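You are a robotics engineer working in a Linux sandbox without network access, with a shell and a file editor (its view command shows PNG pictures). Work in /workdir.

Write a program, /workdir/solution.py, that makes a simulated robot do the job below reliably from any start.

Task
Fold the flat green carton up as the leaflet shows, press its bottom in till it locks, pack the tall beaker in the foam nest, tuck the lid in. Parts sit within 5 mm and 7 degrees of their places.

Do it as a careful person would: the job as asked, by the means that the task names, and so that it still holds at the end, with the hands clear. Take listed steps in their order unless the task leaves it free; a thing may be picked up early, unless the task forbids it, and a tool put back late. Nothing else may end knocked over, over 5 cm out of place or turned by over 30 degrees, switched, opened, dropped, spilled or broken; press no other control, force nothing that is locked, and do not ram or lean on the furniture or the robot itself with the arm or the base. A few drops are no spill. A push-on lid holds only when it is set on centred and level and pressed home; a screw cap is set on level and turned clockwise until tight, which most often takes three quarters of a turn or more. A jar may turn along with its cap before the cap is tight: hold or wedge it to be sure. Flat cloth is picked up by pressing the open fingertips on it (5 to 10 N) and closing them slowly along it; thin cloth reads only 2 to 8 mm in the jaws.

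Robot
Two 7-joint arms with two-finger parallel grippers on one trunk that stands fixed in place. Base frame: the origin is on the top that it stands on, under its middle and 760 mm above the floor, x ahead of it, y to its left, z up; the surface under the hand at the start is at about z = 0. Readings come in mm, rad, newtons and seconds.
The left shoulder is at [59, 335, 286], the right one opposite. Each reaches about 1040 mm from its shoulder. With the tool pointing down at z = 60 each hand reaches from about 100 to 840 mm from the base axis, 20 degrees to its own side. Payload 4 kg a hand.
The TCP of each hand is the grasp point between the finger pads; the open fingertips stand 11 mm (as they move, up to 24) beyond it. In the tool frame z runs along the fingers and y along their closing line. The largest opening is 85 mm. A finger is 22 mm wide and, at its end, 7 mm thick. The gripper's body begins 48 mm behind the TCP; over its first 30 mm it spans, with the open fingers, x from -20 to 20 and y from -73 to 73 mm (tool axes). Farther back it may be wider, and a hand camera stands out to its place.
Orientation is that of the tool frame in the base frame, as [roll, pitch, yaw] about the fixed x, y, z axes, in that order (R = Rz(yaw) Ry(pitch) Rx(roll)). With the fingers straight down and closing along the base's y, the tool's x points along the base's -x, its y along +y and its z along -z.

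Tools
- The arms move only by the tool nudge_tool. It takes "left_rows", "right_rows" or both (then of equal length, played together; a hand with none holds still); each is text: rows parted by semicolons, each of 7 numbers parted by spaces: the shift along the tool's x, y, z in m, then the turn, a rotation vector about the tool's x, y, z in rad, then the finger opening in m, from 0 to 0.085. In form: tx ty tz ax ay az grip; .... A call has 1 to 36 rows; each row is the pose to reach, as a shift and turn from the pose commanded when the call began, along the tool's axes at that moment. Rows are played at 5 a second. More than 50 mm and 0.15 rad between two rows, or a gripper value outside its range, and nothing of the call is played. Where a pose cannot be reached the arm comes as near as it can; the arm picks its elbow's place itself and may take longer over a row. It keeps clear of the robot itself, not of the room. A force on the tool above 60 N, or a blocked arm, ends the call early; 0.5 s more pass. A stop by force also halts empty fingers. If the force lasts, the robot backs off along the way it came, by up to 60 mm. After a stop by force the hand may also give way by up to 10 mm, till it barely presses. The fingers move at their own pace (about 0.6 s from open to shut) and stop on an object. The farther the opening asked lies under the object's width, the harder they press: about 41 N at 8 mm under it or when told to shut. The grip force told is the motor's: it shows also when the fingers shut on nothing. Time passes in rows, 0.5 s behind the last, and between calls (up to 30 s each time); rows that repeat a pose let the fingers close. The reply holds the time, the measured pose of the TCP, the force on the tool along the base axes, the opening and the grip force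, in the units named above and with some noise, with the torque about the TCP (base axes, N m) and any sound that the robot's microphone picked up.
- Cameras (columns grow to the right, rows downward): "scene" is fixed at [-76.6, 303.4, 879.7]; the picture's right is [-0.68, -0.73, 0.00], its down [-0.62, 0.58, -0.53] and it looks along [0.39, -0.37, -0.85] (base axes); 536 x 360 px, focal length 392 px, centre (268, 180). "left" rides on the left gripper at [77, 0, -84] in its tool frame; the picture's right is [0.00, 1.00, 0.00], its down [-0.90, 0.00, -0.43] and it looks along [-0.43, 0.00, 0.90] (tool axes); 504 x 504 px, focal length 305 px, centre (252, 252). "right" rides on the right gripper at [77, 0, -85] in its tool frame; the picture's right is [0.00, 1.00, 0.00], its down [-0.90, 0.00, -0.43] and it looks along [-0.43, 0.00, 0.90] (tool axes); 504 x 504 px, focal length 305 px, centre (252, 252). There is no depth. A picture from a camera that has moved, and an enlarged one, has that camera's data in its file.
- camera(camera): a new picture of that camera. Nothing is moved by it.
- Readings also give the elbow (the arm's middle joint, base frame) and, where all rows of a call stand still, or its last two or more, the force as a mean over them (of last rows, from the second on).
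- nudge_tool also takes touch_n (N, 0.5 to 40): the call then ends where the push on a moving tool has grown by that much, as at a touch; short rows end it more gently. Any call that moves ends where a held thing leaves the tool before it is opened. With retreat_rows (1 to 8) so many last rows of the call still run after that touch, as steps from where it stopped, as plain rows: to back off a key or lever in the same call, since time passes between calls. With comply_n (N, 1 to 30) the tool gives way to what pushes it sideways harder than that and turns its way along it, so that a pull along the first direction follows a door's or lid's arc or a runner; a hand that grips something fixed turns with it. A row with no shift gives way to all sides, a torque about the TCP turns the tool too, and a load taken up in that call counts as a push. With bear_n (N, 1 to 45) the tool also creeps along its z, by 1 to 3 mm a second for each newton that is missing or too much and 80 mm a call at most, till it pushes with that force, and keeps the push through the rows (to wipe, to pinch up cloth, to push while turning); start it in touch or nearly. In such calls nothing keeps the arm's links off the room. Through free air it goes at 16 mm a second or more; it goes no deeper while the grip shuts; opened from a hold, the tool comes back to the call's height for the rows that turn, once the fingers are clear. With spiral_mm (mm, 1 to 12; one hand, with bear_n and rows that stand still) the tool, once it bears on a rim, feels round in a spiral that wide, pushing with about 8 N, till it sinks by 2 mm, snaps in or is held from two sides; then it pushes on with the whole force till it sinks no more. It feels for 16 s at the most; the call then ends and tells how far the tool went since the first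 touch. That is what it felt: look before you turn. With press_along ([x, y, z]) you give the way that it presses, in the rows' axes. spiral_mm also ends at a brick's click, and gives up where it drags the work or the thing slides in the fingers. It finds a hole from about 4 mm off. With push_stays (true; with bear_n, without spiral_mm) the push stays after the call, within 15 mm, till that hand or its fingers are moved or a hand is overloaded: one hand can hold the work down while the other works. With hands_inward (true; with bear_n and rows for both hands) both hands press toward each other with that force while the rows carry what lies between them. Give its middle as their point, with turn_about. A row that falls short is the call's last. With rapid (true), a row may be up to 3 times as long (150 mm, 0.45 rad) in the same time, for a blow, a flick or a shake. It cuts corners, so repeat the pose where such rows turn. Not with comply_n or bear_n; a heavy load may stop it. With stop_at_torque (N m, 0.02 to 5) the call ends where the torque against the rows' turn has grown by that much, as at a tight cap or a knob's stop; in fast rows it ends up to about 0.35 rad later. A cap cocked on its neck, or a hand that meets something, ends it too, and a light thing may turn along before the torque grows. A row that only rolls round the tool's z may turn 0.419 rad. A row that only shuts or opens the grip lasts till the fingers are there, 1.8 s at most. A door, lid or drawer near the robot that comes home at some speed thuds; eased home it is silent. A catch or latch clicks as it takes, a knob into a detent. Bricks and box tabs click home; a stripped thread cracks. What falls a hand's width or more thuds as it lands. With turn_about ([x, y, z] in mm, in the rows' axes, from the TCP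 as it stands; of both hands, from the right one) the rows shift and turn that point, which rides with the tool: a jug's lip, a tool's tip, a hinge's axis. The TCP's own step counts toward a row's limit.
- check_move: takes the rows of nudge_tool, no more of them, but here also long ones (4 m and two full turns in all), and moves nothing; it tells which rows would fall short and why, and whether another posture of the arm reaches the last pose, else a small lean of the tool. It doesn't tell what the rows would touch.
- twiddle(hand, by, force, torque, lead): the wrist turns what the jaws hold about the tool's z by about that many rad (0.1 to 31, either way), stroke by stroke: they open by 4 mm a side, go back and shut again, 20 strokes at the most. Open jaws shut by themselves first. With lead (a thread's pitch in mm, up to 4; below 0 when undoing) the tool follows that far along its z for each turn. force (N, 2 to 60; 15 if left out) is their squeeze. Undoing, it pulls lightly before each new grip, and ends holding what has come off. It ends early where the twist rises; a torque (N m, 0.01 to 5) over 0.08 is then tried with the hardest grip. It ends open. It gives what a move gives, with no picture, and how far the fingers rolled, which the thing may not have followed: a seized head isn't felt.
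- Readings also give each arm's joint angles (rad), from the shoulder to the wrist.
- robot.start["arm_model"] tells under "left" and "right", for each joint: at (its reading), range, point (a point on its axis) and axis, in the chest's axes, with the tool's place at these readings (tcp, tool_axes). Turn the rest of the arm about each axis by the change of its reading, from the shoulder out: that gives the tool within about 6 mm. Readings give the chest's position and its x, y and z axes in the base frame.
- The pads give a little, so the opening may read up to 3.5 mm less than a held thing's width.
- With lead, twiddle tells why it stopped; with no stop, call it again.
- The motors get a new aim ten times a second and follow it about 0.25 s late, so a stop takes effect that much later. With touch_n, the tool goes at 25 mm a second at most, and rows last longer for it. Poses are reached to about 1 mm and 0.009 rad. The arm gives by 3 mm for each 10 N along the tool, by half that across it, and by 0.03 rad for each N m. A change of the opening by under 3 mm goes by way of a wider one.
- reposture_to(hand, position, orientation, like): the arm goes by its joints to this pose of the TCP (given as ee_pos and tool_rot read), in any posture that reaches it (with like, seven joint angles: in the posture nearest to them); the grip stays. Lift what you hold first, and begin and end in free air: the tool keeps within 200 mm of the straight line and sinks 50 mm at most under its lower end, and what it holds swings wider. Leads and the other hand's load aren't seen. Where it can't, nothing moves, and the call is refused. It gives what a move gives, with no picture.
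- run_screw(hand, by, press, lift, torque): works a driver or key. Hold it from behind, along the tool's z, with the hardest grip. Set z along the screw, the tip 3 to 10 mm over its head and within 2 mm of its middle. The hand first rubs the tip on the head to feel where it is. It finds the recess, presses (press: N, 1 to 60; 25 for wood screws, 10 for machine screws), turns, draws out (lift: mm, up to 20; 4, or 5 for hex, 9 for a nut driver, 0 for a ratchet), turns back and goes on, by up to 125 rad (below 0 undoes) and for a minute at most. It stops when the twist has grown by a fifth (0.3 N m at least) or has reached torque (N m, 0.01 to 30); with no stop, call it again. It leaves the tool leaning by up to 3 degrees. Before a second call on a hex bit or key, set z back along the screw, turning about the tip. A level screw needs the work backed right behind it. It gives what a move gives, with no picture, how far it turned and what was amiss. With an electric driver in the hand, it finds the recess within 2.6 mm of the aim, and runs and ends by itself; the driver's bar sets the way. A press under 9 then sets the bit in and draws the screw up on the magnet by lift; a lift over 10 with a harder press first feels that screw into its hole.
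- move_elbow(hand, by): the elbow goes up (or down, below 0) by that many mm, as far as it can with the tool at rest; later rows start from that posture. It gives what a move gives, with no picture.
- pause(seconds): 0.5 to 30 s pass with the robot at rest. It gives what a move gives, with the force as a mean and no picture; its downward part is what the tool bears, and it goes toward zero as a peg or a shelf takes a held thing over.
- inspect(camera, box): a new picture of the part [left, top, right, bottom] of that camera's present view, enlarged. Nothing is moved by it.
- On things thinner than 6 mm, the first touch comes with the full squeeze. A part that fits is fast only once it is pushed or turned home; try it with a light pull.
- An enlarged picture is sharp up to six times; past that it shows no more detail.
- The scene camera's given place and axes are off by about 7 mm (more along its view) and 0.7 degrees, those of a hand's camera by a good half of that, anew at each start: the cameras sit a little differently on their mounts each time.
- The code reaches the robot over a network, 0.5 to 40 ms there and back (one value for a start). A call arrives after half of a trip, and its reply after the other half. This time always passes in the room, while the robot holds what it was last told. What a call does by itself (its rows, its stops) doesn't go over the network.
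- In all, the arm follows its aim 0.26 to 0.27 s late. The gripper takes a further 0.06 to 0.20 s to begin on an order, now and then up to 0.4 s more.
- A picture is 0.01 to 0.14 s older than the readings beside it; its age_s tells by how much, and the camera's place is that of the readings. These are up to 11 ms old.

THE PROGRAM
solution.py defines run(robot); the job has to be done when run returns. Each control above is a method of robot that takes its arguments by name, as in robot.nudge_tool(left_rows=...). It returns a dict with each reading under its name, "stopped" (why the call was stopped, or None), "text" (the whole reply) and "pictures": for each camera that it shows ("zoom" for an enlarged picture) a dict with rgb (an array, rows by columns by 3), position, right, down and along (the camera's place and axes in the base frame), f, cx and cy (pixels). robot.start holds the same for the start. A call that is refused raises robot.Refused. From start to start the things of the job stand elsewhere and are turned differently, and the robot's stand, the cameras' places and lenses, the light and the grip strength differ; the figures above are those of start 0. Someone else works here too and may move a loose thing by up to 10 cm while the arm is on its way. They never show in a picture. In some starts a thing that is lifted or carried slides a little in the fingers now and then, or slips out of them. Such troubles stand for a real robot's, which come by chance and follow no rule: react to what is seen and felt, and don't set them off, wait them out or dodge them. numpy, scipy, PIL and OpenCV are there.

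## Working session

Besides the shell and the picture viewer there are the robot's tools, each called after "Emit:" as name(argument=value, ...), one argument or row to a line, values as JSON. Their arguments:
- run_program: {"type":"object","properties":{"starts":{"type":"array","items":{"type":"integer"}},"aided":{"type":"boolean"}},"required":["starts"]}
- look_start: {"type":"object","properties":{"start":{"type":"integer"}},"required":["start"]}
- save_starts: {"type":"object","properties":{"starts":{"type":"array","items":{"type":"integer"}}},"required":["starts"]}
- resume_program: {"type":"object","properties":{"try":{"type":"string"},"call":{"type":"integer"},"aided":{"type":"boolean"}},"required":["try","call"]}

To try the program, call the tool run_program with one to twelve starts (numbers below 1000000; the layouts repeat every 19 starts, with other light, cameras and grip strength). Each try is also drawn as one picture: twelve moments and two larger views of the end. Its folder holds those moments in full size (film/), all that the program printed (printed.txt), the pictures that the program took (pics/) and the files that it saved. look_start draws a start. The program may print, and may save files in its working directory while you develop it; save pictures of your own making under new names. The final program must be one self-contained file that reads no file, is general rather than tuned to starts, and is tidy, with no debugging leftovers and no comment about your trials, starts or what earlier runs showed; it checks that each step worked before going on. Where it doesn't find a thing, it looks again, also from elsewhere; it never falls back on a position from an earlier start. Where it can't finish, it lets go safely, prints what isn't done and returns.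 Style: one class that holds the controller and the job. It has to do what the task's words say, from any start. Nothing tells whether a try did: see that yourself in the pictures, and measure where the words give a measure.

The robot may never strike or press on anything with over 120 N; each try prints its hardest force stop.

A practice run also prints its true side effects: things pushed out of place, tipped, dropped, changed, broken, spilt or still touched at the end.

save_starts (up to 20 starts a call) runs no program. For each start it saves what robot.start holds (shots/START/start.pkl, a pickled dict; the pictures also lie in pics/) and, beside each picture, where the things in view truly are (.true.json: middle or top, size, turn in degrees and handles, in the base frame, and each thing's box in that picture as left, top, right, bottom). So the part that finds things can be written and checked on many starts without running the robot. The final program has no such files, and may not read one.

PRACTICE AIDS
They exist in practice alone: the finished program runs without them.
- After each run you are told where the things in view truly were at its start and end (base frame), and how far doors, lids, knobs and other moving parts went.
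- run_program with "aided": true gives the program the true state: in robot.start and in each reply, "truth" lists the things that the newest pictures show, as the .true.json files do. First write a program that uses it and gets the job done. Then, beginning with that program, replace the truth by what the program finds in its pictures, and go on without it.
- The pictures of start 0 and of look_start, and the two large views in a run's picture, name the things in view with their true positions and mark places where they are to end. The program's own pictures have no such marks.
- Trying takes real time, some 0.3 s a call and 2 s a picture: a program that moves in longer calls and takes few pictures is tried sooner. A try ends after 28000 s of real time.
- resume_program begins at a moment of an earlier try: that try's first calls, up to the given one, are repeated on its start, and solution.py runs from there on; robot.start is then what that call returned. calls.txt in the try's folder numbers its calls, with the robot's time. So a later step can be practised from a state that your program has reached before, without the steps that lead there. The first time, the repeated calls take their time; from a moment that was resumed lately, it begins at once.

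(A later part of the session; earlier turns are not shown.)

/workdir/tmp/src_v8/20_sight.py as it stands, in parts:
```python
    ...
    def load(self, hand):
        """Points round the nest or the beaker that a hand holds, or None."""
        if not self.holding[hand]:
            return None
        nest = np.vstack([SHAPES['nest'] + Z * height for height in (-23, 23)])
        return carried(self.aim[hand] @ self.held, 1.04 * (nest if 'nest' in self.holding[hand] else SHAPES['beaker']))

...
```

Emit:
run_program(
  starts=[6006,6025,6013,6016,6008,6009,6017,6022],
  aided=true,
)

```text
start 6006: the program ran to its end; ended at 438 s after 234 calls; force stops 0; side effects: none; picture: runs/063_start6006/film.png
truly, at the start (base frame, mm): green beaker carton middle [291.0, 129.0, 0.0], turned 38.0 degrees; foam nest middle [257.0, -135.0, 32.0], turned 76.0 degrees; tall beaker middle [418.0, -169.0, 54.0], turned -132.0 degrees; tuck flap middle [607.0, 113.0, 235.0], turned to 63.0 degrees (shut 90.0, open 0.0); front wall middle [611.0, 113.0, 178.0], turned to 89.9 degrees (shut 0.0, open 90.0); lid middle [660.0, 113.0, 242.0], turned to 87.2 degrees (shut 90.0, open -15.0); other side wall middle [661.0, 167.0, 180.0], turned to 89.9 degrees (shut 0.0, open 90.0); tuck flap middle [613.0, 117.0, 111.0], turned to 58.0 degrees (shut 90.0, open 0.0); tuck flap middle [620.0, 235.0, 133.0], turned to 86.0 degrees (shut 90.0, open 0.0); notched bottom flap middle [641.0, 113.0, 122.0], turned to 89.9 degrees (shut 90.0, open 0.0); other side wall middle [666.0, 51.0, 179.0], turned to 89.9 degrees (shut 0.0, open 90.0); second dust flap middle [663.0, 31.0, 242.0], turned to 80.0 degrees (shut 90.0, open 0.0); tuck flap middle [620.0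, -4.0, 267.0], turned to 87.0 degrees (shut 90.0, open 0.0); front wall middle [616.0, -4.0, 178.0], turned to 89.9 degrees (shut 0.0, open 90.0); first dust flap middle [665.0, 199.0, 121.0], turned to 84.5 degrees (shut 90.0, open 0.0); tuck flap middle [622.0, -121.0, 270.0], turned to 78.0 degrees (shut 90.0, open 0.0)
truly, at the end (base frame, mm): green beaker carton lid middle [386.0, 170.0, 120.0], turned to 90.0 degrees (shut 90.0, open 0.0); green beaker carton first dust flap middle [351.0, 175.0, 119.0], turned to 89.7 degrees (shut 90.0, open 0.0); green beaker carton tuck flap middle [388.0, 217.0, 110.0], turned to 99.0 degrees (shut 90.0, open 0.0); tuck flap middle [607.0, 113.0, 235.0], turned to 63.0 degrees (shut 90.0, open 0.0); green beaker carton front wall middle [387.0, 220.0, 58.0], turned to 89.3 degrees (shut 90.0, open 4.0); green beaker carton side wall middle [331.0, 173.0, 59.0], turned to 89.3 degrees (shut 90.0, open 4.0); green beaker carton other side wall middle [440.0, 168.0, 59.0], turned to 89.3 degrees (shut 90.0, open 4.0); front wall middle [611.0, 113.0, 178.0], turned to 89.9 degrees (shut 0.0, open 90.0); lid middle [660.0, 113.0, 242.0], turned to 87.2 degrees (shut 90.0, open -15.0); other side wall middle [661.0, 167.0, 180.0], turned to 89.9 degrees (shut 0.0, open 90.0); tuck flap middle [620.0, -4.0, 267.0], turned to 87.0 degrees (shut 90.0, open 0.0); green beaker carton notched bottom flap middle [386.0, 190.0, 3.0], turned to 89.8 degrees (shut 90.0, open 0.0); tuck flap middle [613.0, 117.0, 111.0], turned to 58.0 degrees (shut 90.0, open 0.0); second dust flap middle [663.0, 31.0, 242.0], turned to 80.0 degrees (shut 90.0, open 0.0); notched bottom flap middle [641.0, 113.0, 122.0], turned to 89.9 degrees (shut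 90.0, open 0.0); lid middle [465.0, 324.0, 12.0], turned to 2.4 degrees (shut 90.0, open -15.0)
truly, parts that move: tuck flap turns from 90 (shut) to 0 (open) degrees: 63 at the start, 63 to 63 on the way, 63 at the end; front wall turns from 0 (shut) to 90 (open) degrees: 89.9 at the start, 89.9 to 89.9 on the way, 89.9 at the end; lid turns from 90 (shut) to -15 (open) degrees: 87.2 at the start, 2.4 to 87.2 on the way, 87.2 at the end; other side wall turns from 0 (shut) to 90 (open) degrees: 89.9 at the start, 89.9 to 89.9 on the way, 89.9 at the end; tuck flap turns from 90 (shut) to 0 (open) degrees: 58 at the start, 58 to 58 on the way, 58 at the end; tuck flap turns from 90 (shut) to 0 (open) degrees: 86 at the start, 86 to 86 on the way, 86 at the end; notched bottom flap turns from 90 (shut) to 0 (open) degrees: 89.9 at the start, 89.8 to 89.9 on the way, 89.9 at the end; other side wall turns from 0 (shut) to 90 (open) degrees: 89.9 at the start, 89.9 to 89.9 on the way, 89.9 at the end

start 6025: the program ran to its end; ended at 477 s after 265 calls; force stops 0; side effects: none; picture: runs/063_start6025/film.png
truly, at the start (base frame, mm): green beaker carton middle [291.0, 129.0, 0.0], turned 38.0 degrees; foam nest middle [257.0, -135.0, 32.0], turned 76.0 degrees; tall beaker middle [418.0, -169.0, 54.0], turned -132.0 degrees; tuck flap middle [607.0, 113.0, 235.0], turned to 63.0 degrees (shut 90.0, open 0.0); tuck flap middle [620.0, 235.0, 133.0], turned to 86.0 degrees (shut 90.0, open 0.0); front wall middle [611.0, 113.0, 178.0], turned to 89.9 degrees (shut 0.0, open 90.0); second dust flap middle [658.0, 147.0, 239.0], turned to 88.5 degrees (shut 90.0, open 0.0); tuck flap middle [622.0, -121.0, 270.0], turned to 78.0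 degrees (shut 90.0, open 0.0); other side wall middle [661.0, 167.0, 180.0], turned to 89.9 degrees (shut 0.0, open 90.0); front wall middle [618.0, -121.0, 178.0], turned to 90.0 degrees (shut 0.0, open 90.0); tuck flap middle [618.0, 351.0, 141.0], turned to 87.0 degrees (shut 90.0, open 0.0); lid middle [660.0, 113.0, 242.0], turned to 87.2 degrees (shut 90.0, open -15.0); lid middle [670.0, 233.0, 131.0], turned to 76.5 degrees (shut 90.0, open -15.0); tuck flap middle [613.0, 117.0, 111.0], turned to 58.0 degrees (shut 90.0, open 0.0); tuck flap middle [612.0, -115.0, 111.0], turned to 58.0 degrees (shut 90.0, open 0.0); first dust flap middle [664.0, -156.0, 242.0], turned to 80.0 degrees (shut 90.0, open 0.0)
truly, at the end (base frame, mm): green beaker carton middle [385.0, 138.0, 60.0], turned 177.0 degrees; green beaker carton lid middle [388.0, 188.0, 120.0], turned to 90.0 degrees (shut 90.0, open 0.0); green beaker carton first dust flap middle [353.0, 193.0, 119.0], turned to 89.7 degrees (shut 90.0, open 0.0); green beaker carton tuck flap middle [391.0, 235.0, 110.0], turned to 98.8 degrees (shut 90.0, open 0.0); tuck flap middle [607.0, 113.0, 235.0], turned to 63.0 degrees (shut 90.0, open 0.0); green beaker carton front wall middle [389.0, 237.0, 58.0], turned to 89.3 degrees (shut 90.0, open 4.0); green beaker carton side wall middle [333.0, 191.0, 59.0], turned to 89.3 degrees (shut 90.0, open 4.0); green beaker carton other side wall middle [442.0, 185.0, 59.0], turned to 89.3 degrees (shut 90.0, open 4.0); front wall middle [611.0, 113.0, 178.0], turned to 89.9 degrees (shut 0.0, open 90.0); lid middle [660.0, 113.0, 242.0], turned to 87.2 degrees (shut 90.0, open -15.0); other side wall middle [661.0, 167.0, 180.0], turned to 89.9 degrees (shut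 0.0, open 90.0); second hooked bottom flap middle [323.0, 353.0, 38.0], turned to 3.6 degrees (shut 90.0, open 0.0); gift carton blank middle [400.0, 375.0, 38.0], turned -90.0 degrees; green beaker carton notched bottom flap middle [388.0, 208.0, 3.0], turned to 89.8 degrees (shut 90.0, open 0.0); gift carton blank middle [387.0, 373.0, 33.0], turned -93.0 degrees; gift carton blank middle [373.0, 368.0, 30.0], turned -98.0 degrees
truly, parts that move: tuck flap turns from 90 (shut) to 0 (open) degrees: 63 at the start, 63 to 63 on the way, 63 at the end; tuck flap turns from 90 (shut) to 0 (open) degrees: 86 at the start, 86 to 86 on the way, 86 at the end; front wall turns from 0 (shut) to 90 (open) degrees: 89.9 at the start, 89.9 to 89.9 on the way, 89.9 at the end; second dust flap turns from 90 (shut) to 0 (open) degrees: 88.5 at the start, 80 to 88.5 on the way, 80 at the end; tuck flap turns from 90 (shut) to 0 (open) degrees: 78 at the start, 78 to 78 on the way, 78 at the end; other side wall turns from 0 (shut) to 90 (open) degrees: 89.9 at the start, 89.9 to 90 on the way, 89.9 at the end; front wall turns from 0 (shut) to 90 (open) degrees: 90 at the start, 90 to 90 on the way, 90 at the end; tuck flap turns from 90 (shut) to 0 (open) degrees: 87 at the start, 87 to 87 on the way, 87 at the end

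start 6013: the program ran to its end; ended at 440 s after 235 calls; force stops 0; side effects: none; picture: runs/063_start6013/film.png
truly, at the start (base frame, mm): green beaker carton middle [264.0, 116.0, 0.0], turned -21.0 degrees; foam nest middle [228.0, -182.0, 32.0], turned 119.0 degrees; tall beaker middle [340.0, -157.0, 54.0], turned 87.0 degrees; tuck flap middle [607.0, 113.0, 235.0], turned to 63.0 degrees (shut 90.0, open 0.0); front wall middle [611.0, 113.0, 178.0], turned to 89.9 degrees (shut 0.0, open 90.0); tuck flap middle [622.0, -121.0, 270.0], turned to 78.0 degrees (shut 90.0, open 0.0); first dust flap middle [664.0, -156.0, 242.0], turned to 80.0 degrees (shut 90.0, open 0.0); front wall middle [618.0, -121.0, 178.0], turned to 90.0 degrees (shut 0.0, open 90.0); side wall middle [667.0, -176.0, 179.0], turned to 90.0 degrees (shut 0.0, open 90.0); tuck flap middle [613.0, 117.0, 111.0], turned to 58.0 degrees (shut 90.0, open 0.0); lid middle [660.0, 113.0, 242.0], turned to 87.2 degrees (shut 90.0, open -15.0); tuck flap middle [620.0, 235.0, 133.0], turned to 86.0 degrees (shut 90.0, open 0.0); other side wall middle [661.0, 167.0, 180.0], turned to 89.9 degrees (shut 0.0, open 90.0); lid middle [672.0, -122.0, 259.0], turned to 67.0 degrees (shut 90.0, open -15.0); tuck flap middle [620.0, -4.0, 267.0], turned to 87.0 degrees (shut 90.0, open 0.0); notched bottom flap middle [641.0, 113.0, 122.0], turned to 89.9 degrees (shut 90.0, open 0.0)
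truly, at the end (base frame, mm): green beaker carton lid middle [384.0, 174.0, 120.0], turned to 90.0 degrees (shut 90.0, open 0.0); green beaker carton first dust flap middle [349.0, 178.0, 119.0], turned to 89.7 degrees (shut 90.0, open 0.0); green beaker carton tuck flap middle [385.0, 222.0, 110.0], turned to 96.7 degrees (shut 90.0, open 0.0); tuck flap middle [607.0, 113.0, 235.0], turned to 63.0 degrees (shut 90.0, open 0.0); green beaker carton front wall middle [384.0, 224.0, 58.0], turned to 89.3 degrees (shut 90.0, open 4.0); green beaker carton side wall middle [329.0, 175.0, 59.0], turned to 89.3 degrees (shut 90.0, open 4.0); green beaker carton other side wall middle [438.0, 174.0, 59.0], turned to 89.3 degrees (shut 90.0, open 4.0); front wall middle [611.0, 113.0, 178.0], turned to 89.9 degrees (shut 0.0, open 90.0); lid middle [660.0, 113.0, 242.0], turned to 87.2 degrees (shut 90.0, open -15.0); other side wall middle [661.0, 167.0, 180.0], turned to 89.9 degrees (shut 0.0, open 90.0); green beaker carton notched bottom flap middle [383.0, 195.0, 3.0], turned to 89.8 degrees (shut 90.0, open 0.0); tuck flap middle [620.0, -4.0, 267.0], turned to 87.0 degrees (shut 90.0, open 0.0); tuck flap middle [613.0, 117.0, 111.0], turned to 58.0 degrees (shut 90.0, open 0.0); gift carton blank middle [360.0, 354.0, 15.0], turned -106.0 degrees; lid middle [465.0, 324.0, 12.0], turned to 2.4 degrees (shut 90.0, open -15.0); notched bottom flap middle [641.0, 113.0, 122.0], turned to 89.9 degrees (shut 90.0, open 0.0)
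truly, parts that move: tuck flap turns from 90 (shut) to 0 (open) degrees: 63 at the start, 63 to 63 on the way, 63 at the end; front wall turns from 0 (shut) to 90 (open) degrees: 89.9 at the start, 89.9 to 89.9 on the way, 89.9 at the end; tuck flap turns from 90 (shut) to 0 (open) degrees: 78 at the start, 78 to 78 on the way, 78 at the end; first dust flap turns from 90 (shut) to 0 (open) degrees: 80 at the start, 80 to 88.5 on the way, 80 at the end; front wall turns from 0 (shut) to 90 (open) degrees: 90 at the start, 90 to 90 on the way, 90 at the end; side wall turns from 0 (shut) to 90 (open) degrees: 90 at the start, 90 to 90 on the way, 90 at the end; tuck flap turns from 90 (shut) to 0 (open) degrees: 58 at the start, 58 to 58 on the way, 58 at the end; lid turns from 90 (shut) to -15 (open) degrees: 87.2 at the start, 87.2 to 87.2 on the way, 87.2 at the end

start 6016: the program ran to its end; ended at 462 s after 248 calls; force stops 0; side effects: none; picture: runs/063_start6016/film.png
truly, at the start (base frame, mm): green beaker carton middle [367.0, 103.0, 0.0], turned 138.0 degrees; foam nest middle [214.0, -166.0, 32.0], turned 139.0 degrees; tall beaker middle [393.0, -141.0, 54.0], turned -90.0 degrees; tuck flap middle [607.0, 113.0, 235.0], turned to 63.0 degrees (shut 90.0, open 0.0); front wall middle [611.0, 113.0, 178.0], turned to 89.9 degrees (shut 0.0, open 90.0); tuck flap middle [622.0, -121.0, 270.0], turned to 78.0 degrees (shut 90.0, open 0.0); lid middle [660.0, 113.0, 242.0], turned to 87.2 degrees (shut 90.0, open -15.0); first dust flap middle [664.0, -156.0, 242.0], turned to 80.0 degrees (shut 90.0, open 0.0); tuck flap middle [620.0, -4.0, 267.0], turned to 87.0 degrees (shut 90.0, open 0.0); tuck flap middle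 [613.0, 117.0, 111.0], turned to 58.0 degrees (shut 90.0, open 0.0); other side wall middle [661.0, 167.0, 180.0], turned to 89.9 degrees (shut 0.0, open 90.0); tuck flap middle [620.0, 235.0, 133.0], turned to 86.0 degrees (shut 90.0, open 0.0); front wall middle [616.0, -4.0, 178.0], turned to 89.9 degrees (shut 0.0, open 90.0); lid middle [672.0, -122.0, 259.0], turned to 67.0 degrees (shut 90.0, open -15.0); second dust flap middle [663.0, 31.0, 242.0], turned to 80.0 degrees (shut 90.0, open 0.0); front wall middle [618.0, -121.0, 178.0], turned to 90.0 degrees (shut 0.0, open 90.0)
truly, at the end (base frame, mm): green beaker carton lid middle [390.0, 177.0, 120.0], turned to 90.0 degrees (shut 90.0, open 0.0); green beaker carton first dust flap middle [355.0, 182.0, 119.0], turned to 89.7 degrees (shut 90.0, open 0.0); green beaker carton tuck flap middle [392.0, 225.0, 110.0], turned to 97.8 degrees (shut 90.0, open 0.0); tuck flap middle [607.0, 113.0, 235.0], turned to 63.0 degrees (shut 90.0, open 0.0); green beaker carton front wall middle [391.0, 227.0, 58.0], turned to 89.3 degrees (shut 90.0, open 4.0); green beaker carton side wall middle [335.0, 179.0, 59.0], turned to 89.3 degrees (shut 90.0, open 4.0); green beaker carton other side wall middle [444.0, 176.0, 59.0], turned to 89.3 degrees (shut 90.0, open 4.0); front wall middle [611.0, 113.0, 178.0], turned to 89.9 degrees (shut 0.0, open 90.0); lid middle [660.0, 113.0, 242.0], turned to 87.2 degrees (shut 90.0, open -15.0); other side wall middle [661.0, 167.0, 180.0], turned to 89.9 degrees (shut 0.0, open 90.0); green beaker carton notched bottom flap middle [390.0, 198.0, 3.0], turned to 89.8 degrees (shut 90.0, open 0.0); tuck flap middle [620.0, -4.0, 267.0], turned to 87.0 degrees (shut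 90.0, open 0.0); tuck flap middle [613.0, 117.0, 111.0], turned to 58.0 degrees (shut 90.0, open 0.0); lid middle [465.0, 324.0, 12.0], turned to 2.4 degrees (shut 90.0, open -15.0); notched bottom flap middle [641.0, 113.0, 122.0], turned to 89.9 degrees (shut 90.0, open 0.0); gift carton blank middle [360.0, 354.0, 15.0], turned -106.0 degrees
truly, parts that move: tuck flap turns from 90 (shut) to 0 (open) degrees: 63 at the start, 63 to 63 on the way, 63 at the end; front wall turns from 0 (shut) to 90 (open) degrees: 89.9 at the start, 89.9 to 89.9 on the way, 89.9 at the end; tuck flap turns from 90 (shut) to 0 (open) degrees: 78 at the start, 78 to 78 on the way, 78 at the end; lid turns from 90 (shut) to -15 (open) degrees: 87.2 at the start, 87.2 to 87.2 on the way, 87.2 at the end; first dust flap turns from 90 (shut) to 0 (open) degrees: 80 at the start, 80 to 88.5 on the way, 80 at the end; tuck flap turns from 90 (shut) to 0 (open) degrees: 87 at the start, 87 to 87 on the way, 87 at the end; tuck flap turns from 90 (shut) to 0 (open) degrees: 58 at the start, 58 to 58 on the way, 58 at the end; other side wall turns from 0 (shut) to 90 (open) degrees: 89.9 at the start, 89.9 to 90 on the way, 89.9 at the end

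start 6008: the program ran to its end; ended at 495 s after 262 calls; force stops 0; side effects: none; picture: runs/063_start6008/film.png
truly, at the start (base frame, mm): green beaker carton middle [346.0, 154.0, 0.0], turned -166.0 degrees; foam nest middle [189.0, -110.0, 32.0], turned 139.0 degrees; tall beaker middle [320.0, -261.0, 29.0], turned 2.0 degrees; tuck flap middle [557.0, 163.0, 235.0], turned to 63.0 degrees (shut 90.0, open 0.0); lid middle [610.0, 163.0, 242.0], turned to 87.2 degrees (shut 90.0, open -15.0); front wall middle [561.0, 163.0, 178.0], turned to 89.9 degrees (shut 0.0, open 90.0); other side wall middle [611.0, 217.0, 180.0], turned to 89.9 degrees (shut 0.0, open 90.0); second dust flap middle [613.0, 81.0, 242.0], turned to 80.0 degrees (shut 90.0, open 0.0); tuck flap middle [570.0, 46.0, 267.0], turned to 87.0 degrees (shut 90.0, open 0.0); other side wall middle [616.0, 101.0, 179.0], turned to 89.9 degrees (shut 0.0, open 90.0); tuck flap middle [563.0, 167.0, 111.0], turned to 58.0 degrees (shut 90.0, open 0.0); lid middle [619.0, 46.0, 258.0], turned to 68.5 degrees (shut 90.0, open -15.0); notched bottom flap middle [591.0, 163.0, 122.0], turned to 89.9 degrees (shut 90.0, open 0.0); side wall middle [617.0, -126.0, 179.0], turned to 90.0 degrees (shut 0.0, open 90.0); first dust flap middle [614.0, -106.0, 242.0], turned to 80.0 degrees (shut 90.0, open 0.0); boxed beaker leaflet middle [535.0, -303.0, 124.0], turned -90.0 degrees
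truly, at the end (base frame, mm): tuck flap middle [557.0, 163.0, 235.0], turned to 63.0 degrees (shut 90.0, open 0.0); green beaker carton lid middle [385.0, 204.0, 120.0], turned to 90.0 degrees (shut 90.0, open 0.0); green beaker carton first dust flap middle [350.0, 209.0, 119.0], turned to 89.7 degrees (shut 90.0, open 0.0); green beaker carton tuck flap middle [387.0, 251.0, 110.0], turned to 98.4 degrees (shut 90.0, open 0.0); front wall middle [561.0, 163.0, 178.0], turned to 89.9 degrees (shut 0.0, open 90.0); lid middle [610.0, 163.0, 242.0], turned to 87.2 degrees (shut 90.0, open -15.0); green beaker carton front wall middle [386.0, 254.0, 58.0], turned to 89.3 degrees (shut 90.0, open 4.0); tuck flap middle [570.0, 285.0, 133.0], turned to 86.0 degrees (shut 90.0, open 0.0); other side wall middle [611.0, 217.0, 180.0], turned to 89.9 degrees (shut 0.0, open 90.0); green beaker carton side wall middle [329.0, 206.0, 59.0], turned to 89.3 degrees (shut 90.0, open 4.0); green beaker carton other side wall middle [439.0, 202.0, 59.0], turned to 89.3 degrees (shut 90.0, open 4.0); tuck flap middle [570.0, 46.0, 267.0], turned to 87.0 degrees (shut 90.0, open 0.0); tuck flap middle [563.0, 167.0, 111.0], turned to 58.0 degrees (shut 90.0, open 0.0); second dust flap middle [613.0, 81.0, 242.0], turned to 80.0 degrees (shut 90.0, open 0.0); notched bottom flap middle [591.0, 163.0, 122.0], turned to 89.9 degrees (shut 90.0, open 0.0); front wall middle [566.0, 46.0, 178.0], turned to 89.9 degrees (shut 0.0, open 90.0)
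truly, parts that move: tuck flap turns from 90 (shut) to 0 (open) degrees: 63 at the start, 63 to 63 on the way, 63 at the end; lid turns from 90 (shut) to -15 (open) degrees: 87.2 at the start, 87.2 to 87.2 on the way, 87.2 at the end; front wall turns from 0 (shut) to 90 (open) degrees: 89.9 at the start, 89.9 to 90 on the way, 89.9 at the end; other side wall turns from 0 (shut) to 90 (open) degrees: 89.9 at the start, 89.9 to 89.9 on the way, 89.9 at the end; second dust flap turns from 90 (shut) to 0 (open) degrees: 80 at the start, 80 to 84.5 on the way, 80 at the end; tuck flap turns from 90 (shut) to 0 (open) degrees: 87 at the start, 87 to 87 on the way, 87 at the end; other side wall turns from 0 (shut) to 90 (open) degrees: 89.9 at the start, 89.9 to 89.9 on the way, 89.9 at the end; tuck flap turns from 90 (shut) to 0 (open) degrees: 58 at the start, 58 to 58 on the way, 58 at the end

start 6009: the program ran to its end; ended at 507 s after 272 calls; force stops 0; side effects: none; picture: runs/063_start6009/film.png
truly, at the start (base frame, mm): green beaker carton middle [228.0, 299.0, 0.0], turned -160.0 degrees; foam nest middle [166.0, -10.0, 31.0], turned 175.0 degrees; tall beaker middle [323.0, 46.0, 54.0], turned -111.0 degrees; tuck flap middle [572.0, 79.0, 270.0], turned to 78.0 degrees (shut 90.0, open 0.0); front wall middle [568.0, 79.0, 178.0], turned to 90.0 degrees (shut 0.0, open 90.0); tuck flap middle [570.0, 196.0, 267.0], turned to 87.0 degrees (shut 90.0, open 0.0); tuck flap middle [569.0, 551.0, 141.0], turned to 87.0 degrees (shut 90.0, open 0.0); first dust flap middle [615.0, 44.0, 242.0], turned to 80.0 degrees (shut 90.0, open 0.0); lid middle [622.0, 78.0, 259.0], turned to 67.0 degrees (shut 90.0, open -15.0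); tuck flap middle [570.0, 435.0, 133.0], turned to 86.0 degrees (shut 90.0, open 0.0); second dust flap middle [616.0, 113.0, 242.0], turned to 80.0 degrees (shut 90.0, open 0.0); tuck flap middle [557.0, 313.0, 235.0], turned to 63.0 degrees (shut 90.0, open 0.0); first dust flap middle [613.0, 161.0, 242.0], turned to 80.0 degrees (shut 90.0, open 0.0); second dust flap middle [608.0, 347.0, 239.0], turned to 88.5 degrees (shut 90.0, open 0.0); front wall middle [566.0, 196.0, 178.0], turned to 89.9 degrees (shut 0.0, open 90.0); tuck flap middle [562.0, 85.0, 111.0], turned to 58.0 degrees (shut 90.0, open 0.0)
truly, at the end (base frame, mm): green beaker carton middle [385.0, 159.0, 60.0], turned 177.0 degrees; green beaker carton lid middle [388.0, 209.0, 120.0], turned to 90.0 degrees (shut 90.0, open 0.0); green beaker carton first dust flap middle [353.0, 214.0, 119.0], turned to 89.7 degrees (shut 90.0, open 0.0); green beaker carton tuck flap middle [390.0, 256.0, 110.0], turned to 97.9 degrees (shut 90.0, open 0.0); front wall middle [561.0, 313.0, 178.0], turned to 89.9 degrees (shut 0.0, open 90.0); front wall middle [566.0, 196.0, 178.0], turned to 89.9 degrees (shut 0.0, open 90.0); first dust flap middle [613.0, 161.0, 242.0], turned to 80.0 degrees (shut 90.0, open 0.0); tuck flap middle [572.0, 79.0, 270.0], turned to 78.0 degrees (shut 90.0, open 0.0); green beaker carton front wall middle [389.0, 258.0, 58.0], turned to 89.3 degrees (shut 90.0, open 4.0); other side wall middle [616.0, 251.0, 179.0], turned to 89.9 degrees (shut 0.0, open 90.0); green beaker carton other side wall middle [442.0, 206.0, 59.0], turned to 89.3 degrees (shut 90.0, open 4.0); second dust flap middle [616.0, 113.0, 242.0], turned to 80.0 degrees (shut 90.0, open 0.0);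 tuck flap middle [562.0, 202.0, 111.0], turned to 58.0 degrees (shut 90.0, open 0.0); tuck flap middle [563.0, 317.0, 111.0], turned to 58.0 degrees (shut 90.0, open 0.0); front wall middle [568.0, 79.0, 178.0], turned to 90.0 degrees (shut 0.0, open 90.0); side wall middle [616.0, 141.0, 179.0], turned to 89.9 degrees (shut 0.0, open 90.0)
truly, parts that move: tuck flap turns from 90 (shut) to 0 (open) degrees: 78 at the start, 78 to 78 on the way, 78 at the end; front wall turns from 0 (shut) to 90 (open) degrees: 90 at the start, 90 to 90 on the way, 90 at the end; tuck flap turns from 90 (shut) to 0 (open) degrees: 87 at the start, 87 to 87 on the way, 87 at the end; tuck flap turns from 90 (shut) to 0 (open) degrees: 87 at the start, 87 to 87 on the way, 87 at the end; first dust flap turns from 90 (shut) to 0 (open) degrees: 80 at the start, 80 to 80 on the way, 80 at the end; lid turns from 90 (shut) to -15 (open) degrees: 67 at the start, 2.4 to 87.2 on the way, 67 at the end; tuck flap turns from 90 (shut) to 0 (open) degrees: 86 at the start, 86 to 86 on the way, 86 at the end; second dust flap turns from 90 (shut) to 0 (open) degrees: 80 at the start, 80 to 80 on the way, 80 at the end
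insert nest: the nest caught on the rim

start 6017: the program ran to its end; ended at 422 s after 228 calls; force stops 0; side effects: none; picture: runs/063_start6017/film.png
truly, at the start (base frame, mm): green beaker carton middle [324.0, 227.0, 1.0], turned -68.0 degrees; foam nest middle [207.0, 3.0, 32.0], turned -108.0 degrees; tall beaker middle [366.0, 45.0, 54.0], turned 104.0 degrees; tuck flap middle [620.0, 435.0, 133.0], turned to 86.0 degrees (shut 90.0, open 0.0); tuck flap middle [618.0, 551.0, 141.0], turned to 87.0 degrees (shut 90.0, open 0.0); tuck flap middle [607.0, 313.0, 235.0], turned to 63.0 degrees (shut 90.0, open 0.0); tuck flap middle [622.0, 79.0, 270.0], turned to 78.0 degrees (shut 90.0, open 0.0); first dust flap middle [661.0, 515.0, 121.0], turned to 82.0 degrees (shut 90.0, open 0.0); other side wall middle [661.0, 368.0, 180.0], turned to 89.9 degrees (shut 0.0, open 90.0); second dust flap middle [666.0, 468.0, 121.0], turned to 84.5 degrees (shut 90.0, open 0.0); lid middle [670.0, 433.0, 131.0], turned to 76.5 degrees (shut 90.0, open -15.0); front wall middle [611.0, 313.0, 178.0], turned to 89.9 degrees (shut 0.0, open 90.0); front wall middle [618.0, 79.0, 178.0], turned to 90.0 degrees (shut 0.0, open 90.0); lid middle [668.0, 549.0, 135.0], turned to 72.0 degrees (shut 90.0, open -15.0); front wall middle [619.0, 435.0, 58.0], turned to 90.0 degrees (shut 0.0, open 90.0); first dust flap middle [665.0, 44.0, 242.0], turned to 80.0 degrees (shut 90.0, open 0.0)
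truly, at the end (base frame, mm): green beaker carton lid middle [386.0, 223.0, 120.0], turned to 90.0 degrees (shut 90.0, open 0.0); green beaker carton first dust flap middle [351.0, 228.0, 119.0], turned to 89.7 degrees (shut 90.0, open 0.0); green beaker carton tuck flap middle [388.0, 271.0, 110.0], turned to 96.9 degrees (shut 90.0, open 0.0); tuck flap middle [620.0, 196.0, 267.0], turned to 87.0 degrees (shut 90.0, open 0.0); green beaker carton front wall middle [386.0, 273.0, 58.0], turned to 89.3 degrees (shut 90.0, open 4.0); front wall middle [611.0, 313.0, 178.0], turned to 89.9 degrees (shut 0.0, open 90.0); green beaker carton side wall middle [331.0, 225.0, 59.0], turned to 89.3 degrees (shut 90.0, open 4.0); green beaker carton other side wall middle [440.0, 222.0, 59.0], turned to 89.3 degrees (shut 90.0, open 4.0); front wall middle [616.0, 196.0, 178.0], turned to 89.9 degrees (shut 0.0, open 90.0); lid middle [669.0, 196.0, 258.0], turned to 68.5 degrees (shut 90.0, open -15.0); tuck flap middle [622.0, 79.0, 270.0], turned to 78.0 degrees (shut 90.0, open 0.0); first dust flap middle [662.0, 161.0, 242.0], turned to 80.0 degrees (shut 90.0, open 0.0); side wall middle [660.0, 258.0, 179.0], turned to 89.9 degrees (shut 0.0, open 90.0); other side wall middle [666.0, 251.0, 179.0], turned to 89.9 degrees (shut 0.0, open 90.0); tuck flap middle [613.0, 318.0, 111.0], turned to 58.0 degrees (shut 90.0, open 0.0); tuck flap middle [612.0, 203.0, 111.0], turned to 58.0 degrees (shut 90.0, open 0.0)
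truly, parts that move: tuck flap turns from 90 (shut) to 0 (open) degrees: 86 at the start, 86 to 86 on the way, 86 at the end; tuck flap turns from 90 (shut) to 0 (open) degrees: 87 at the start, 87 to 87 on the way, 87 at the end; tuck flap turns from 90 (shut) to 0 (open) degrees: 63 at the start, 63 to 63 on the way, 63 at the end; tuck flap turns from 90 (shut) to 0 (open) degrees: 78 at the start, 78 to 78 on the way, 78 at the end; first dust flap turns from 90 (shut) to 0 (open) degrees: 82 at the start, 82 to 82 on the way, 82 at the end; other side wall turns from 0 (shut) to 90 (open) degrees: 89.9 at the start, 89.9 to 90 on the way, 89.9 at the end; second dust flap turns from 90 (shut) to 0 (open) degrees: 84.5 at the start, 80 to 84.5 on the way, 80 at the end; lid turns from 90 (shut) to -15 (open) degrees: 76.5 at the start, 76.5 to 76.5 on the way, 76.5 at the end

start 6022: the program ran to its end; ended at 493 s after 258 calls; force stops 0; side effects: none; picture: runs/063_start6022/film.png
truly, at the start (base frame, mm): green beaker carton middle [424.0, 188.0, 0.0], turned 6.0 degrees; foam nest middle [211.0, -56.0, 32.0], turned 115.0 degrees; tall beaker middle [467.0, -102.0, 46.0], turned -108.0 degrees; tuck flap middle [620.0, 335.0, 133.0], turned to 86.0 degrees (shut 90.0, open 0.0); tuck flap middle [618.0, 451.0, 141.0], turned to 87.0 degrees (shut 90.0, open 0.0); tuck flap middle [607.0, 213.0, 235.0], turned to 63.0 degrees (shut 90.0, open 0.0); first dust flap middle [661.0, 415.0, 121.0], turned to 82.0 degrees (shut 90.0, open 0.0); second dust flap middle [666.0, 368.0, 121.0], turned to 84.5 degrees (shut 90.0, open 0.0); other side wall middle [662.0, 267.0, 180.0], turned to 89.9 degrees (shut 0.0, open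 90.0); lid middle [670.0, 333.0, 131.0], turned to 76.5 degrees (shut 90.0, open -15.0); front wall middle [611.0, 213.0, 178.0], turned to 89.9 degrees (shut 0.0, open 90.0); lid middle [668.0, 449.0, 135.0], turned to 72.0 degrees (shut 90.0, open -15.0); front wall middle [619.0, 335.0, 58.0], turned to 90.0 degrees (shut 0.0, open 90.0); front wall middle [616.0, 451.0, 58.0], turned to 90.0 degrees (shut 0.0, open 90.0); lid middle [481.0, 453.0, 25.0], turned to 5.1 degrees (shut 90.0, open -15.0); lid middle [509.0, 476.0, 32.0], turned to 6.8 degrees (shut 90.0, open -15.0)
truly, at the end (base frame, mm): green beaker carton middle [381.0, 163.0, 60.0], turned 177.0 degrees; green beaker carton lid middle [384.0, 212.0, 120.0], turned to 90.0 degrees (shut 90.0, open 0.0); green beaker carton first dust flap middle [349.0, 217.0, 119.0], turned to 89.7 degrees (shut 90.0, open 0.0); green beaker carton tuck flap middle [387.0, 259.0, 110.0], turned to 97.1 degrees (shut 90.0, open 0.0); tuck flap middle [607.0, 213.0, 235.0], turned to 63.0 degrees (shut 90.0, open 0.0); green beaker carton front wall middle [386.0, 262.0, 58.0], turned to 89.3 degrees (shut 90.0, open 4.0); front wall middle [611.0, 213.0, 178.0], turned to 89.9 degrees (shut 0.0, open 90.0); green beaker carton side wall middle [329.0, 215.0, 59.0], turned to 89.3 degrees (shut 90.0, open 4.0); green beaker carton other side wall middle [438.0, 209.0, 59.0], turned to 89.3 degrees (shut 90.0, open 4.0); lid middle [660.0, 213.0, 242.0], turned to 87.2 degrees (shut 90.0, open -15.0); front wall middle [616.0, 96.0, 178.0], turned to 89.9 degrees (shut 0.0, open 90.0); tuck flap middle [620.0, 335.0, 133.0], turned to 86.0 degrees (shut 90.0, open 0.0); tuck flap middle [613.0, 217.0, 111.0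], turned to 58.0 degrees (shut 90.0, open 0.0); green beaker carton notched bottom flap middle [384.0, 232.0, 3.0], turned to 89.8 degrees (shut 90.0, open 0.0); notched bottom flap middle [641.0, 213.0, 122.0], turned to 89.9 degrees (shut 90.0, open 0.0); other side wall middle [666.0, 151.0, 179.0], turned to 89.9 degrees (shut 0.0, open 90.0)
truly, parts that move: tuck flap turns from 90 (shut) to 0 (open) degrees: 86 at the start, 86 to 86 on the way, 86 at the end; tuck flap turns from 90 (shut) to 0 (open) degrees: 87 at the start, 87 to 87 on the way, 87 at the end; tuck flap turns from 90 (shut) to 0 (open) degrees: 63 at the start, 63 to 63 on the way, 63 at the end; first dust flap turns from 90 (shut) to 0 (open) degrees: 82 at the start, 80 to 88.5 on the way, 80 at the end; second dust flap turns from 90 (shut) to 0 (open) degrees: 84.5 at the start, 80 to 84.5 on the way, 80 at the end; other side wall turns from 0 (shut) to 90 (open) degrees: 89.9 at the start, 89.9 to 90 on the way, 89.9 at the end; lid turns from 90 (shut) to -15 (open) degrees: 76.5 at the start, 76.5 to 76.5 on the way, 76.5 at the end; front wall turns from 0 (shut) to 90 (open) degrees: 89.9 at the start, 89.9 to 89.9 on the way, 89.9 at the end
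```

```bash
cd /workdir; for d in runs/063_*; do echo $d $(tail -1 $d/log.txt) maxelbow $(grep ELBOW $d/log.txt | sed -E 's/.*\[ *[-0-9]+ +([0-9]+) .*/\1/' | sort -n | tail -1); grep -hE "leant|SETBACK|shared|JUMP|SHORT" $d/log.txt | cut -c1-170; done
```

```text
runs/063_start6006 FINISHED 438.1 maxelbow 499
      JUMP carton (30, [290.0, 129.0, 0.0], 38.0, 0) (31, [295.0, 126.0, 40.0], 38.0, 13) nudge_tool
    see c51 cart shared 0.94/83 0.52/22 moved [3. 0. 0.] err [ 0.4 -1.2  0.4] [1. 0. 0.] tube=91 dust1=-15
runs/063_start6008 FINISHED 495.5 maxelbow 490
      JUMP carton (32, [346.0, 154.0, 0.0], -166.0, 0) (33, [345.0, 157.0, 48.0], -166.0, 9) nudge_tool
    see c52 cart shared 0.93/79 0.50/20 moved [ 4. -0.  0.] err [ 0.7 -0.7  0.5] [0. 0. 0.] tube=91 dust1=-15
      JUMP beaker (173, [319.0, -261.0, 28.0], 2.0, 89) (174, [319.0, -269.0, 64.0], 2.0, 89) nudge_tool
runs/063_start6009 FINISHED 507.0 maxelbow
      JUMP carton (25, [228.0, 299.0, 0.0], -160.0, 0) (26, [417.0, 325.0, 0.0], -154.0, 0) nudge_tool
      JUMP carton (42, [417.0, 325.0, 0.0], -155.0, 0) (43, [413.0, 328.0, 40.0], -155.0, 13) nudge_tool
    see c62 cart shared 0.94/84 0.52/23 moved [ 3. -0. -0.] err [ 0.4 -1.1  0.4] [ 1.  0. -0.] tube=91 dust1=-15
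SETBACK c166 the nest caught on the rim
      JUMP carton (228, [384.0, 161.0, 60.0], 177.0, 90) (229, [385.0, 151.0, 60.0], 178.0, 90) nudge_tool
      JUMP m nest (228, [386.0, 211.0, 27.0], 179.0, 2) (229, [386.0, 200.0, 28.0], 179.0, 2) nudge_tool
      JUMP beaker (228, [384.0, 208.0, 61.0], -97.0, 2) (229, [384.0, 198.0, 61.0], -97.0, 2) nudge_tool
      JUMP carton (229, [385.0, 151.0, 60.0], 178.0, 90) (230, [384.0, 160.0, 60.0], 177.0, 90) nudge_tool
runs/063_start6013 FINISHED 439.6 maxelbow
      JUMP carton (32, [265.0, 116.0, 0.0], -21.0, 0) (33, [263.0, 112.0, 41.0], -21.0, 13) nudge_tool
    see c53 cart shared 0.95/90 0.45/22 moved [ 3. -0.  0.] err [ 0.3 -0.4  0.5] [ 1.  0. -0.] tube=91 dust1=-15
      JUMP carton (191, [385.0, 123.0, 60.0], 178.0, 90) (192, [386.0, 114.0, 60.0], 178.0, 90) nudge_tool
      JUMP m nest (191, [385.0, 174.0, 28.0], -1.0, 2) (192, [386.0, 164.0, 28.0], -1.0, 2) nudge_tool
      JUMP beaker (191, [384.0, 171.0, 61.0], 41.0, 2) (192, [385.0, 162.0, 61.0], 41.0, 2) nudge_tool
runs/063_start6016 FINISHED 462.3 maxelbow
      JUMP carton (31, [367.0, 103.0, 0.0], 139.0, 0) (32, [370.0, 109.0, 41.0], 139.0, 13) nudge_tool
    see c51 cart shared 0.93/81 0.46/21 moved [ 3. -0.  1.] err [ 0.2 -0.8  1. ] [ 0.  0. -0.] tube=89 dust1=-15
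runs/063_start6017 FINISHED 422.2 maxelbow
      JUMP carton (28, [325.0, 227.0, 1.0], -68.0, 0) (29, [321.0, 225.0, 41.0], -68.0, 13) nudge_tool
    see c48 cart shared 0.94/86 0.52/25 moved [ 4. -1.  0.] err [-0.3 -0.6 -0.1] [0. 0. 0.] tube=91 dust1=-15
runs/063_start6022 FINISHED 493.1 maxelbow
      JUMP carton (24, [424.0, 188.0, 0.0], 6.0, 0) (25, [338.0, 188.0, 0.0], 6.0, 0) nudge_tool
      JUMP carton (39, [337.0, 188.0, 0.0], 6.0, 0) (40, [338.0, 183.0, 41.0], 6.0, 13) nudge_tool
    see c60 cart shared 0.93/82 0.43/19 moved [4. 0. 0.] err [ 0.3 -0.1  0.1] [ 1. -1.  0.] tube=91 dust1=-15
runs/063_start6025 FINISHED 477.2 maxelbow 480
      JUMP carton (32, [291.0, 129.0, 0.0], 38.0, 0) (33, [294.0, 126.0, 42.0], 38.0, 13) nudge_tool
    see c53 cart shared 0.94/83 0.48/22 moved [ 3. -1. -0.] err [-0.3 -1.4  0.7] [ 0. -0. -0.] tube=91 dust1=-15
```

```bash
cd /workdir; cp -r src tmp/src_v9; for d in runs/063_*; do grep -h "closed" $d/log.txt | cut -c1-130; done; sed -n '/^bend_tuck/,$p' runs/063_start6006/log.txt | grep -v ELBOW | cut -c1-230; grep -hi "click\|sound" runs/063*/log.txt | cut -c1-140 | sort | uniq -c | head; python3 - <<'EOF'
import json
for t in json.load(open('/workdir/shots/0/pics/000_scene.true.json')) if False else []: pass
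import glob
f=glob.glob('/workdir/shots/0/**/*scene*.true.json',recursive=True)[0]
d=json.load(open(f))
d=d if isinstance(d,list) else d.get('things',d)
for t in d:
    if any(k in t['name'] for k in ('green beaker carton tuck','foam nest','tall beaker')) or t['name']=='green beaker carton': print(t)
EOF
```

```text
    closed c232 t422 dust1=90 dust2=90 lid=90 notched=90 tube=89 tuck=99 ([384.0, 121.0, 60.0], 177.0, 90) F [-0.1  0.1  0.2] [ 0.
    closed c260 t479 dust1=90 dust2=90 lid=90 tube=89 tuck=98 ([383.0, 155.0, 60.0], 178.0, 90) F [0.  0.1 0.4] [ 0.4  0.1 -0.1] o
    closed c270 t491 dust1=90 dust2=90 lid=90 tuck=98 ([385.0, 159.0, 60.0], 177.0, 90) F [-0.4 -0.1 -0.2] [ 0.  -0.1 -0.1] op 85.
    closed c233 t424 dust1=90 dust2=90 lid=90 notched=90 tube=89 tuck=97 ([384.0, 125.0, 60.0], 179.0, 90) F [0.1 0.1 0.1] [ 0.2  
    closed c246 t446 dust1=90 dust2=90 lid=90 notched=90 tube=89 tuck=98 None F [-0.3 -0.1  0.2] [-0.1 -0.3  0.2] op 85.3 84.6
    closed c226 t406 dust1=90 dust2=90 hook1=90 lid=90 notched=90 tube=89 tuck=97 None F [-0.2  0.1  0. ] [ 0.  -0.1 -0. ] op 85.5
    closed c256 t477 dust1=90 dust2=90 lid=90 tube=89 tuck=97 ([381.0, 163.0, 60.0], 177.0, 90) F [-0.1  0.   0.2] [0.1 0.  0. ] o
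    closed c263 t461 dust1=90 dust2=90 lid=90 tube=89 tuck=99 ([385.0, 138.0, 60.0], 177.0, 90) F [-0.3 -0.   0.3] [-0.1  0.2  0.2
bend_tuck call 184 t 324.5
    see c198 cart standing 0.95/219 0.85/177 0.75/138 moved [ 0.  0. -5.] err [ 1.1  0.9 -0.2] [ 0.  1. -0.] lid=-38 tuck=92
    after c198 t354 dust1=-18 dust2=-16 lid=-36 notched=90 tube=89 tuck=87 ([384.0, 120.0, 60.0], 177.0, 90) F [-0.2  0.2  0.1] [ 0.3  0.2 -0.2] op 85.3 84.7
fold_dust_flaps call 198 t 353.5
    see c207 cart standing 0.97/176 0.68/97 0.75/104 moved [ 0.  0. -0.] err [-0.7  0.9  0.8] [ 0.  0. -0.] dust1=52 dust2=50
    after c207 t369 dust1=51 dust2=51 lid=-35 notched=90 tube=89 tuck=87 ([382.0, 119.0, 60.0], 177.0, 90) F [ 0.1 -0.1  0.1] [-0.2  0.2 -0.3] op 85.3 84.7
squeeze_tuck call 207 t 369.3
      call 215 nudge_tool ['stopped in row 4 (left hand): the held thing left the tool; the commanded pose is now the measured one']
    see c223 cart standing 0.95/168 0.95/169 0.95/168 moved [-1. -0. -3.] err [ 0.4  0.9 -0.2] [ 0.  0. -0.] lid=-11 tuck=91(100)
    after c223 t398 dust1=51 dust2=51 lid=-11 notched=90 tube=89 tuck=100 ([384.0, 121.0, 60.0], 177.0, 90) F [ 0.2 -0.   0.2] [-0.1  0.1 -0.1] op 85.3 84.7
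close_lid call 223 t 397.5
    see c232 cart standing 0.90/55 0.90/55 0.82/48 moved [ 1. -0. -1.] err [ 1.7  0.9 -0.9] [ 0.  1. -0.] dust1=75(90) dust2=75(90) lid=86 tuck=79(99)
    after c232 t422 dust1=90 dust2=90 lid=90 notched=90 tube=89 tuck=99 ([384.0, 121.0, 60.0], 177.0, 90) F [-0.1  0.1  0.2] [ 0.4 -0.   0.1] op 85.3 84.7
    closed c232 t422 dust1=90 dust2=90 lid=90 notched=90 tube=89 tuck=99 ([384.0, 121.0, 60.0], 177.0, 90) F [-0.1  0.1  0.2] [ 0.4 -0.   0.1] op 85.3 84.7
    end nest beaker c234 t438 dust1=90 dust2=90 lid=90 notched=90 tube=89 tuck=99 ([384.0, 121.0, 60.0], 177.0, 90) F [0. 0. 0.] [-0.1 -0.   0. ] op 85.3 84.7 ('nest', [387.0, 170.0, 27.0], 2) ('beaker', [385.0, 167.0, 61.0], 2)
FINISHED 438.1
{'name': 'green beaker carton', 'centre': [248.0, 69.0, 0.0], 'size': [107.0, 120.0, 1.0], 'yaw': 44.0, 'tilt': 0, 'foot_top_z': [0.0, 1.0], 'box': [224, 224, 272, 259]}
{'name': 'foam nest', 'centre': [198.0, -94.0, 32.0], 'size': [103.0, 93.0, 48.0], 'yaw': -68.0, 'tilt': 0, 'foot_top_z': [8.0, 56.0], 'box': [285, 177, 337, 232]}
{'name': 'tall beaker', 'centre': [344.0, -71.0, 54.0], 'size': [58.0, 58.0, 92.0], 'yaw': -138.0, 'tilt': 0, 'foot_top_z': [8.0, 100.0], 'box': [252, 148, 276, 186]}
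```

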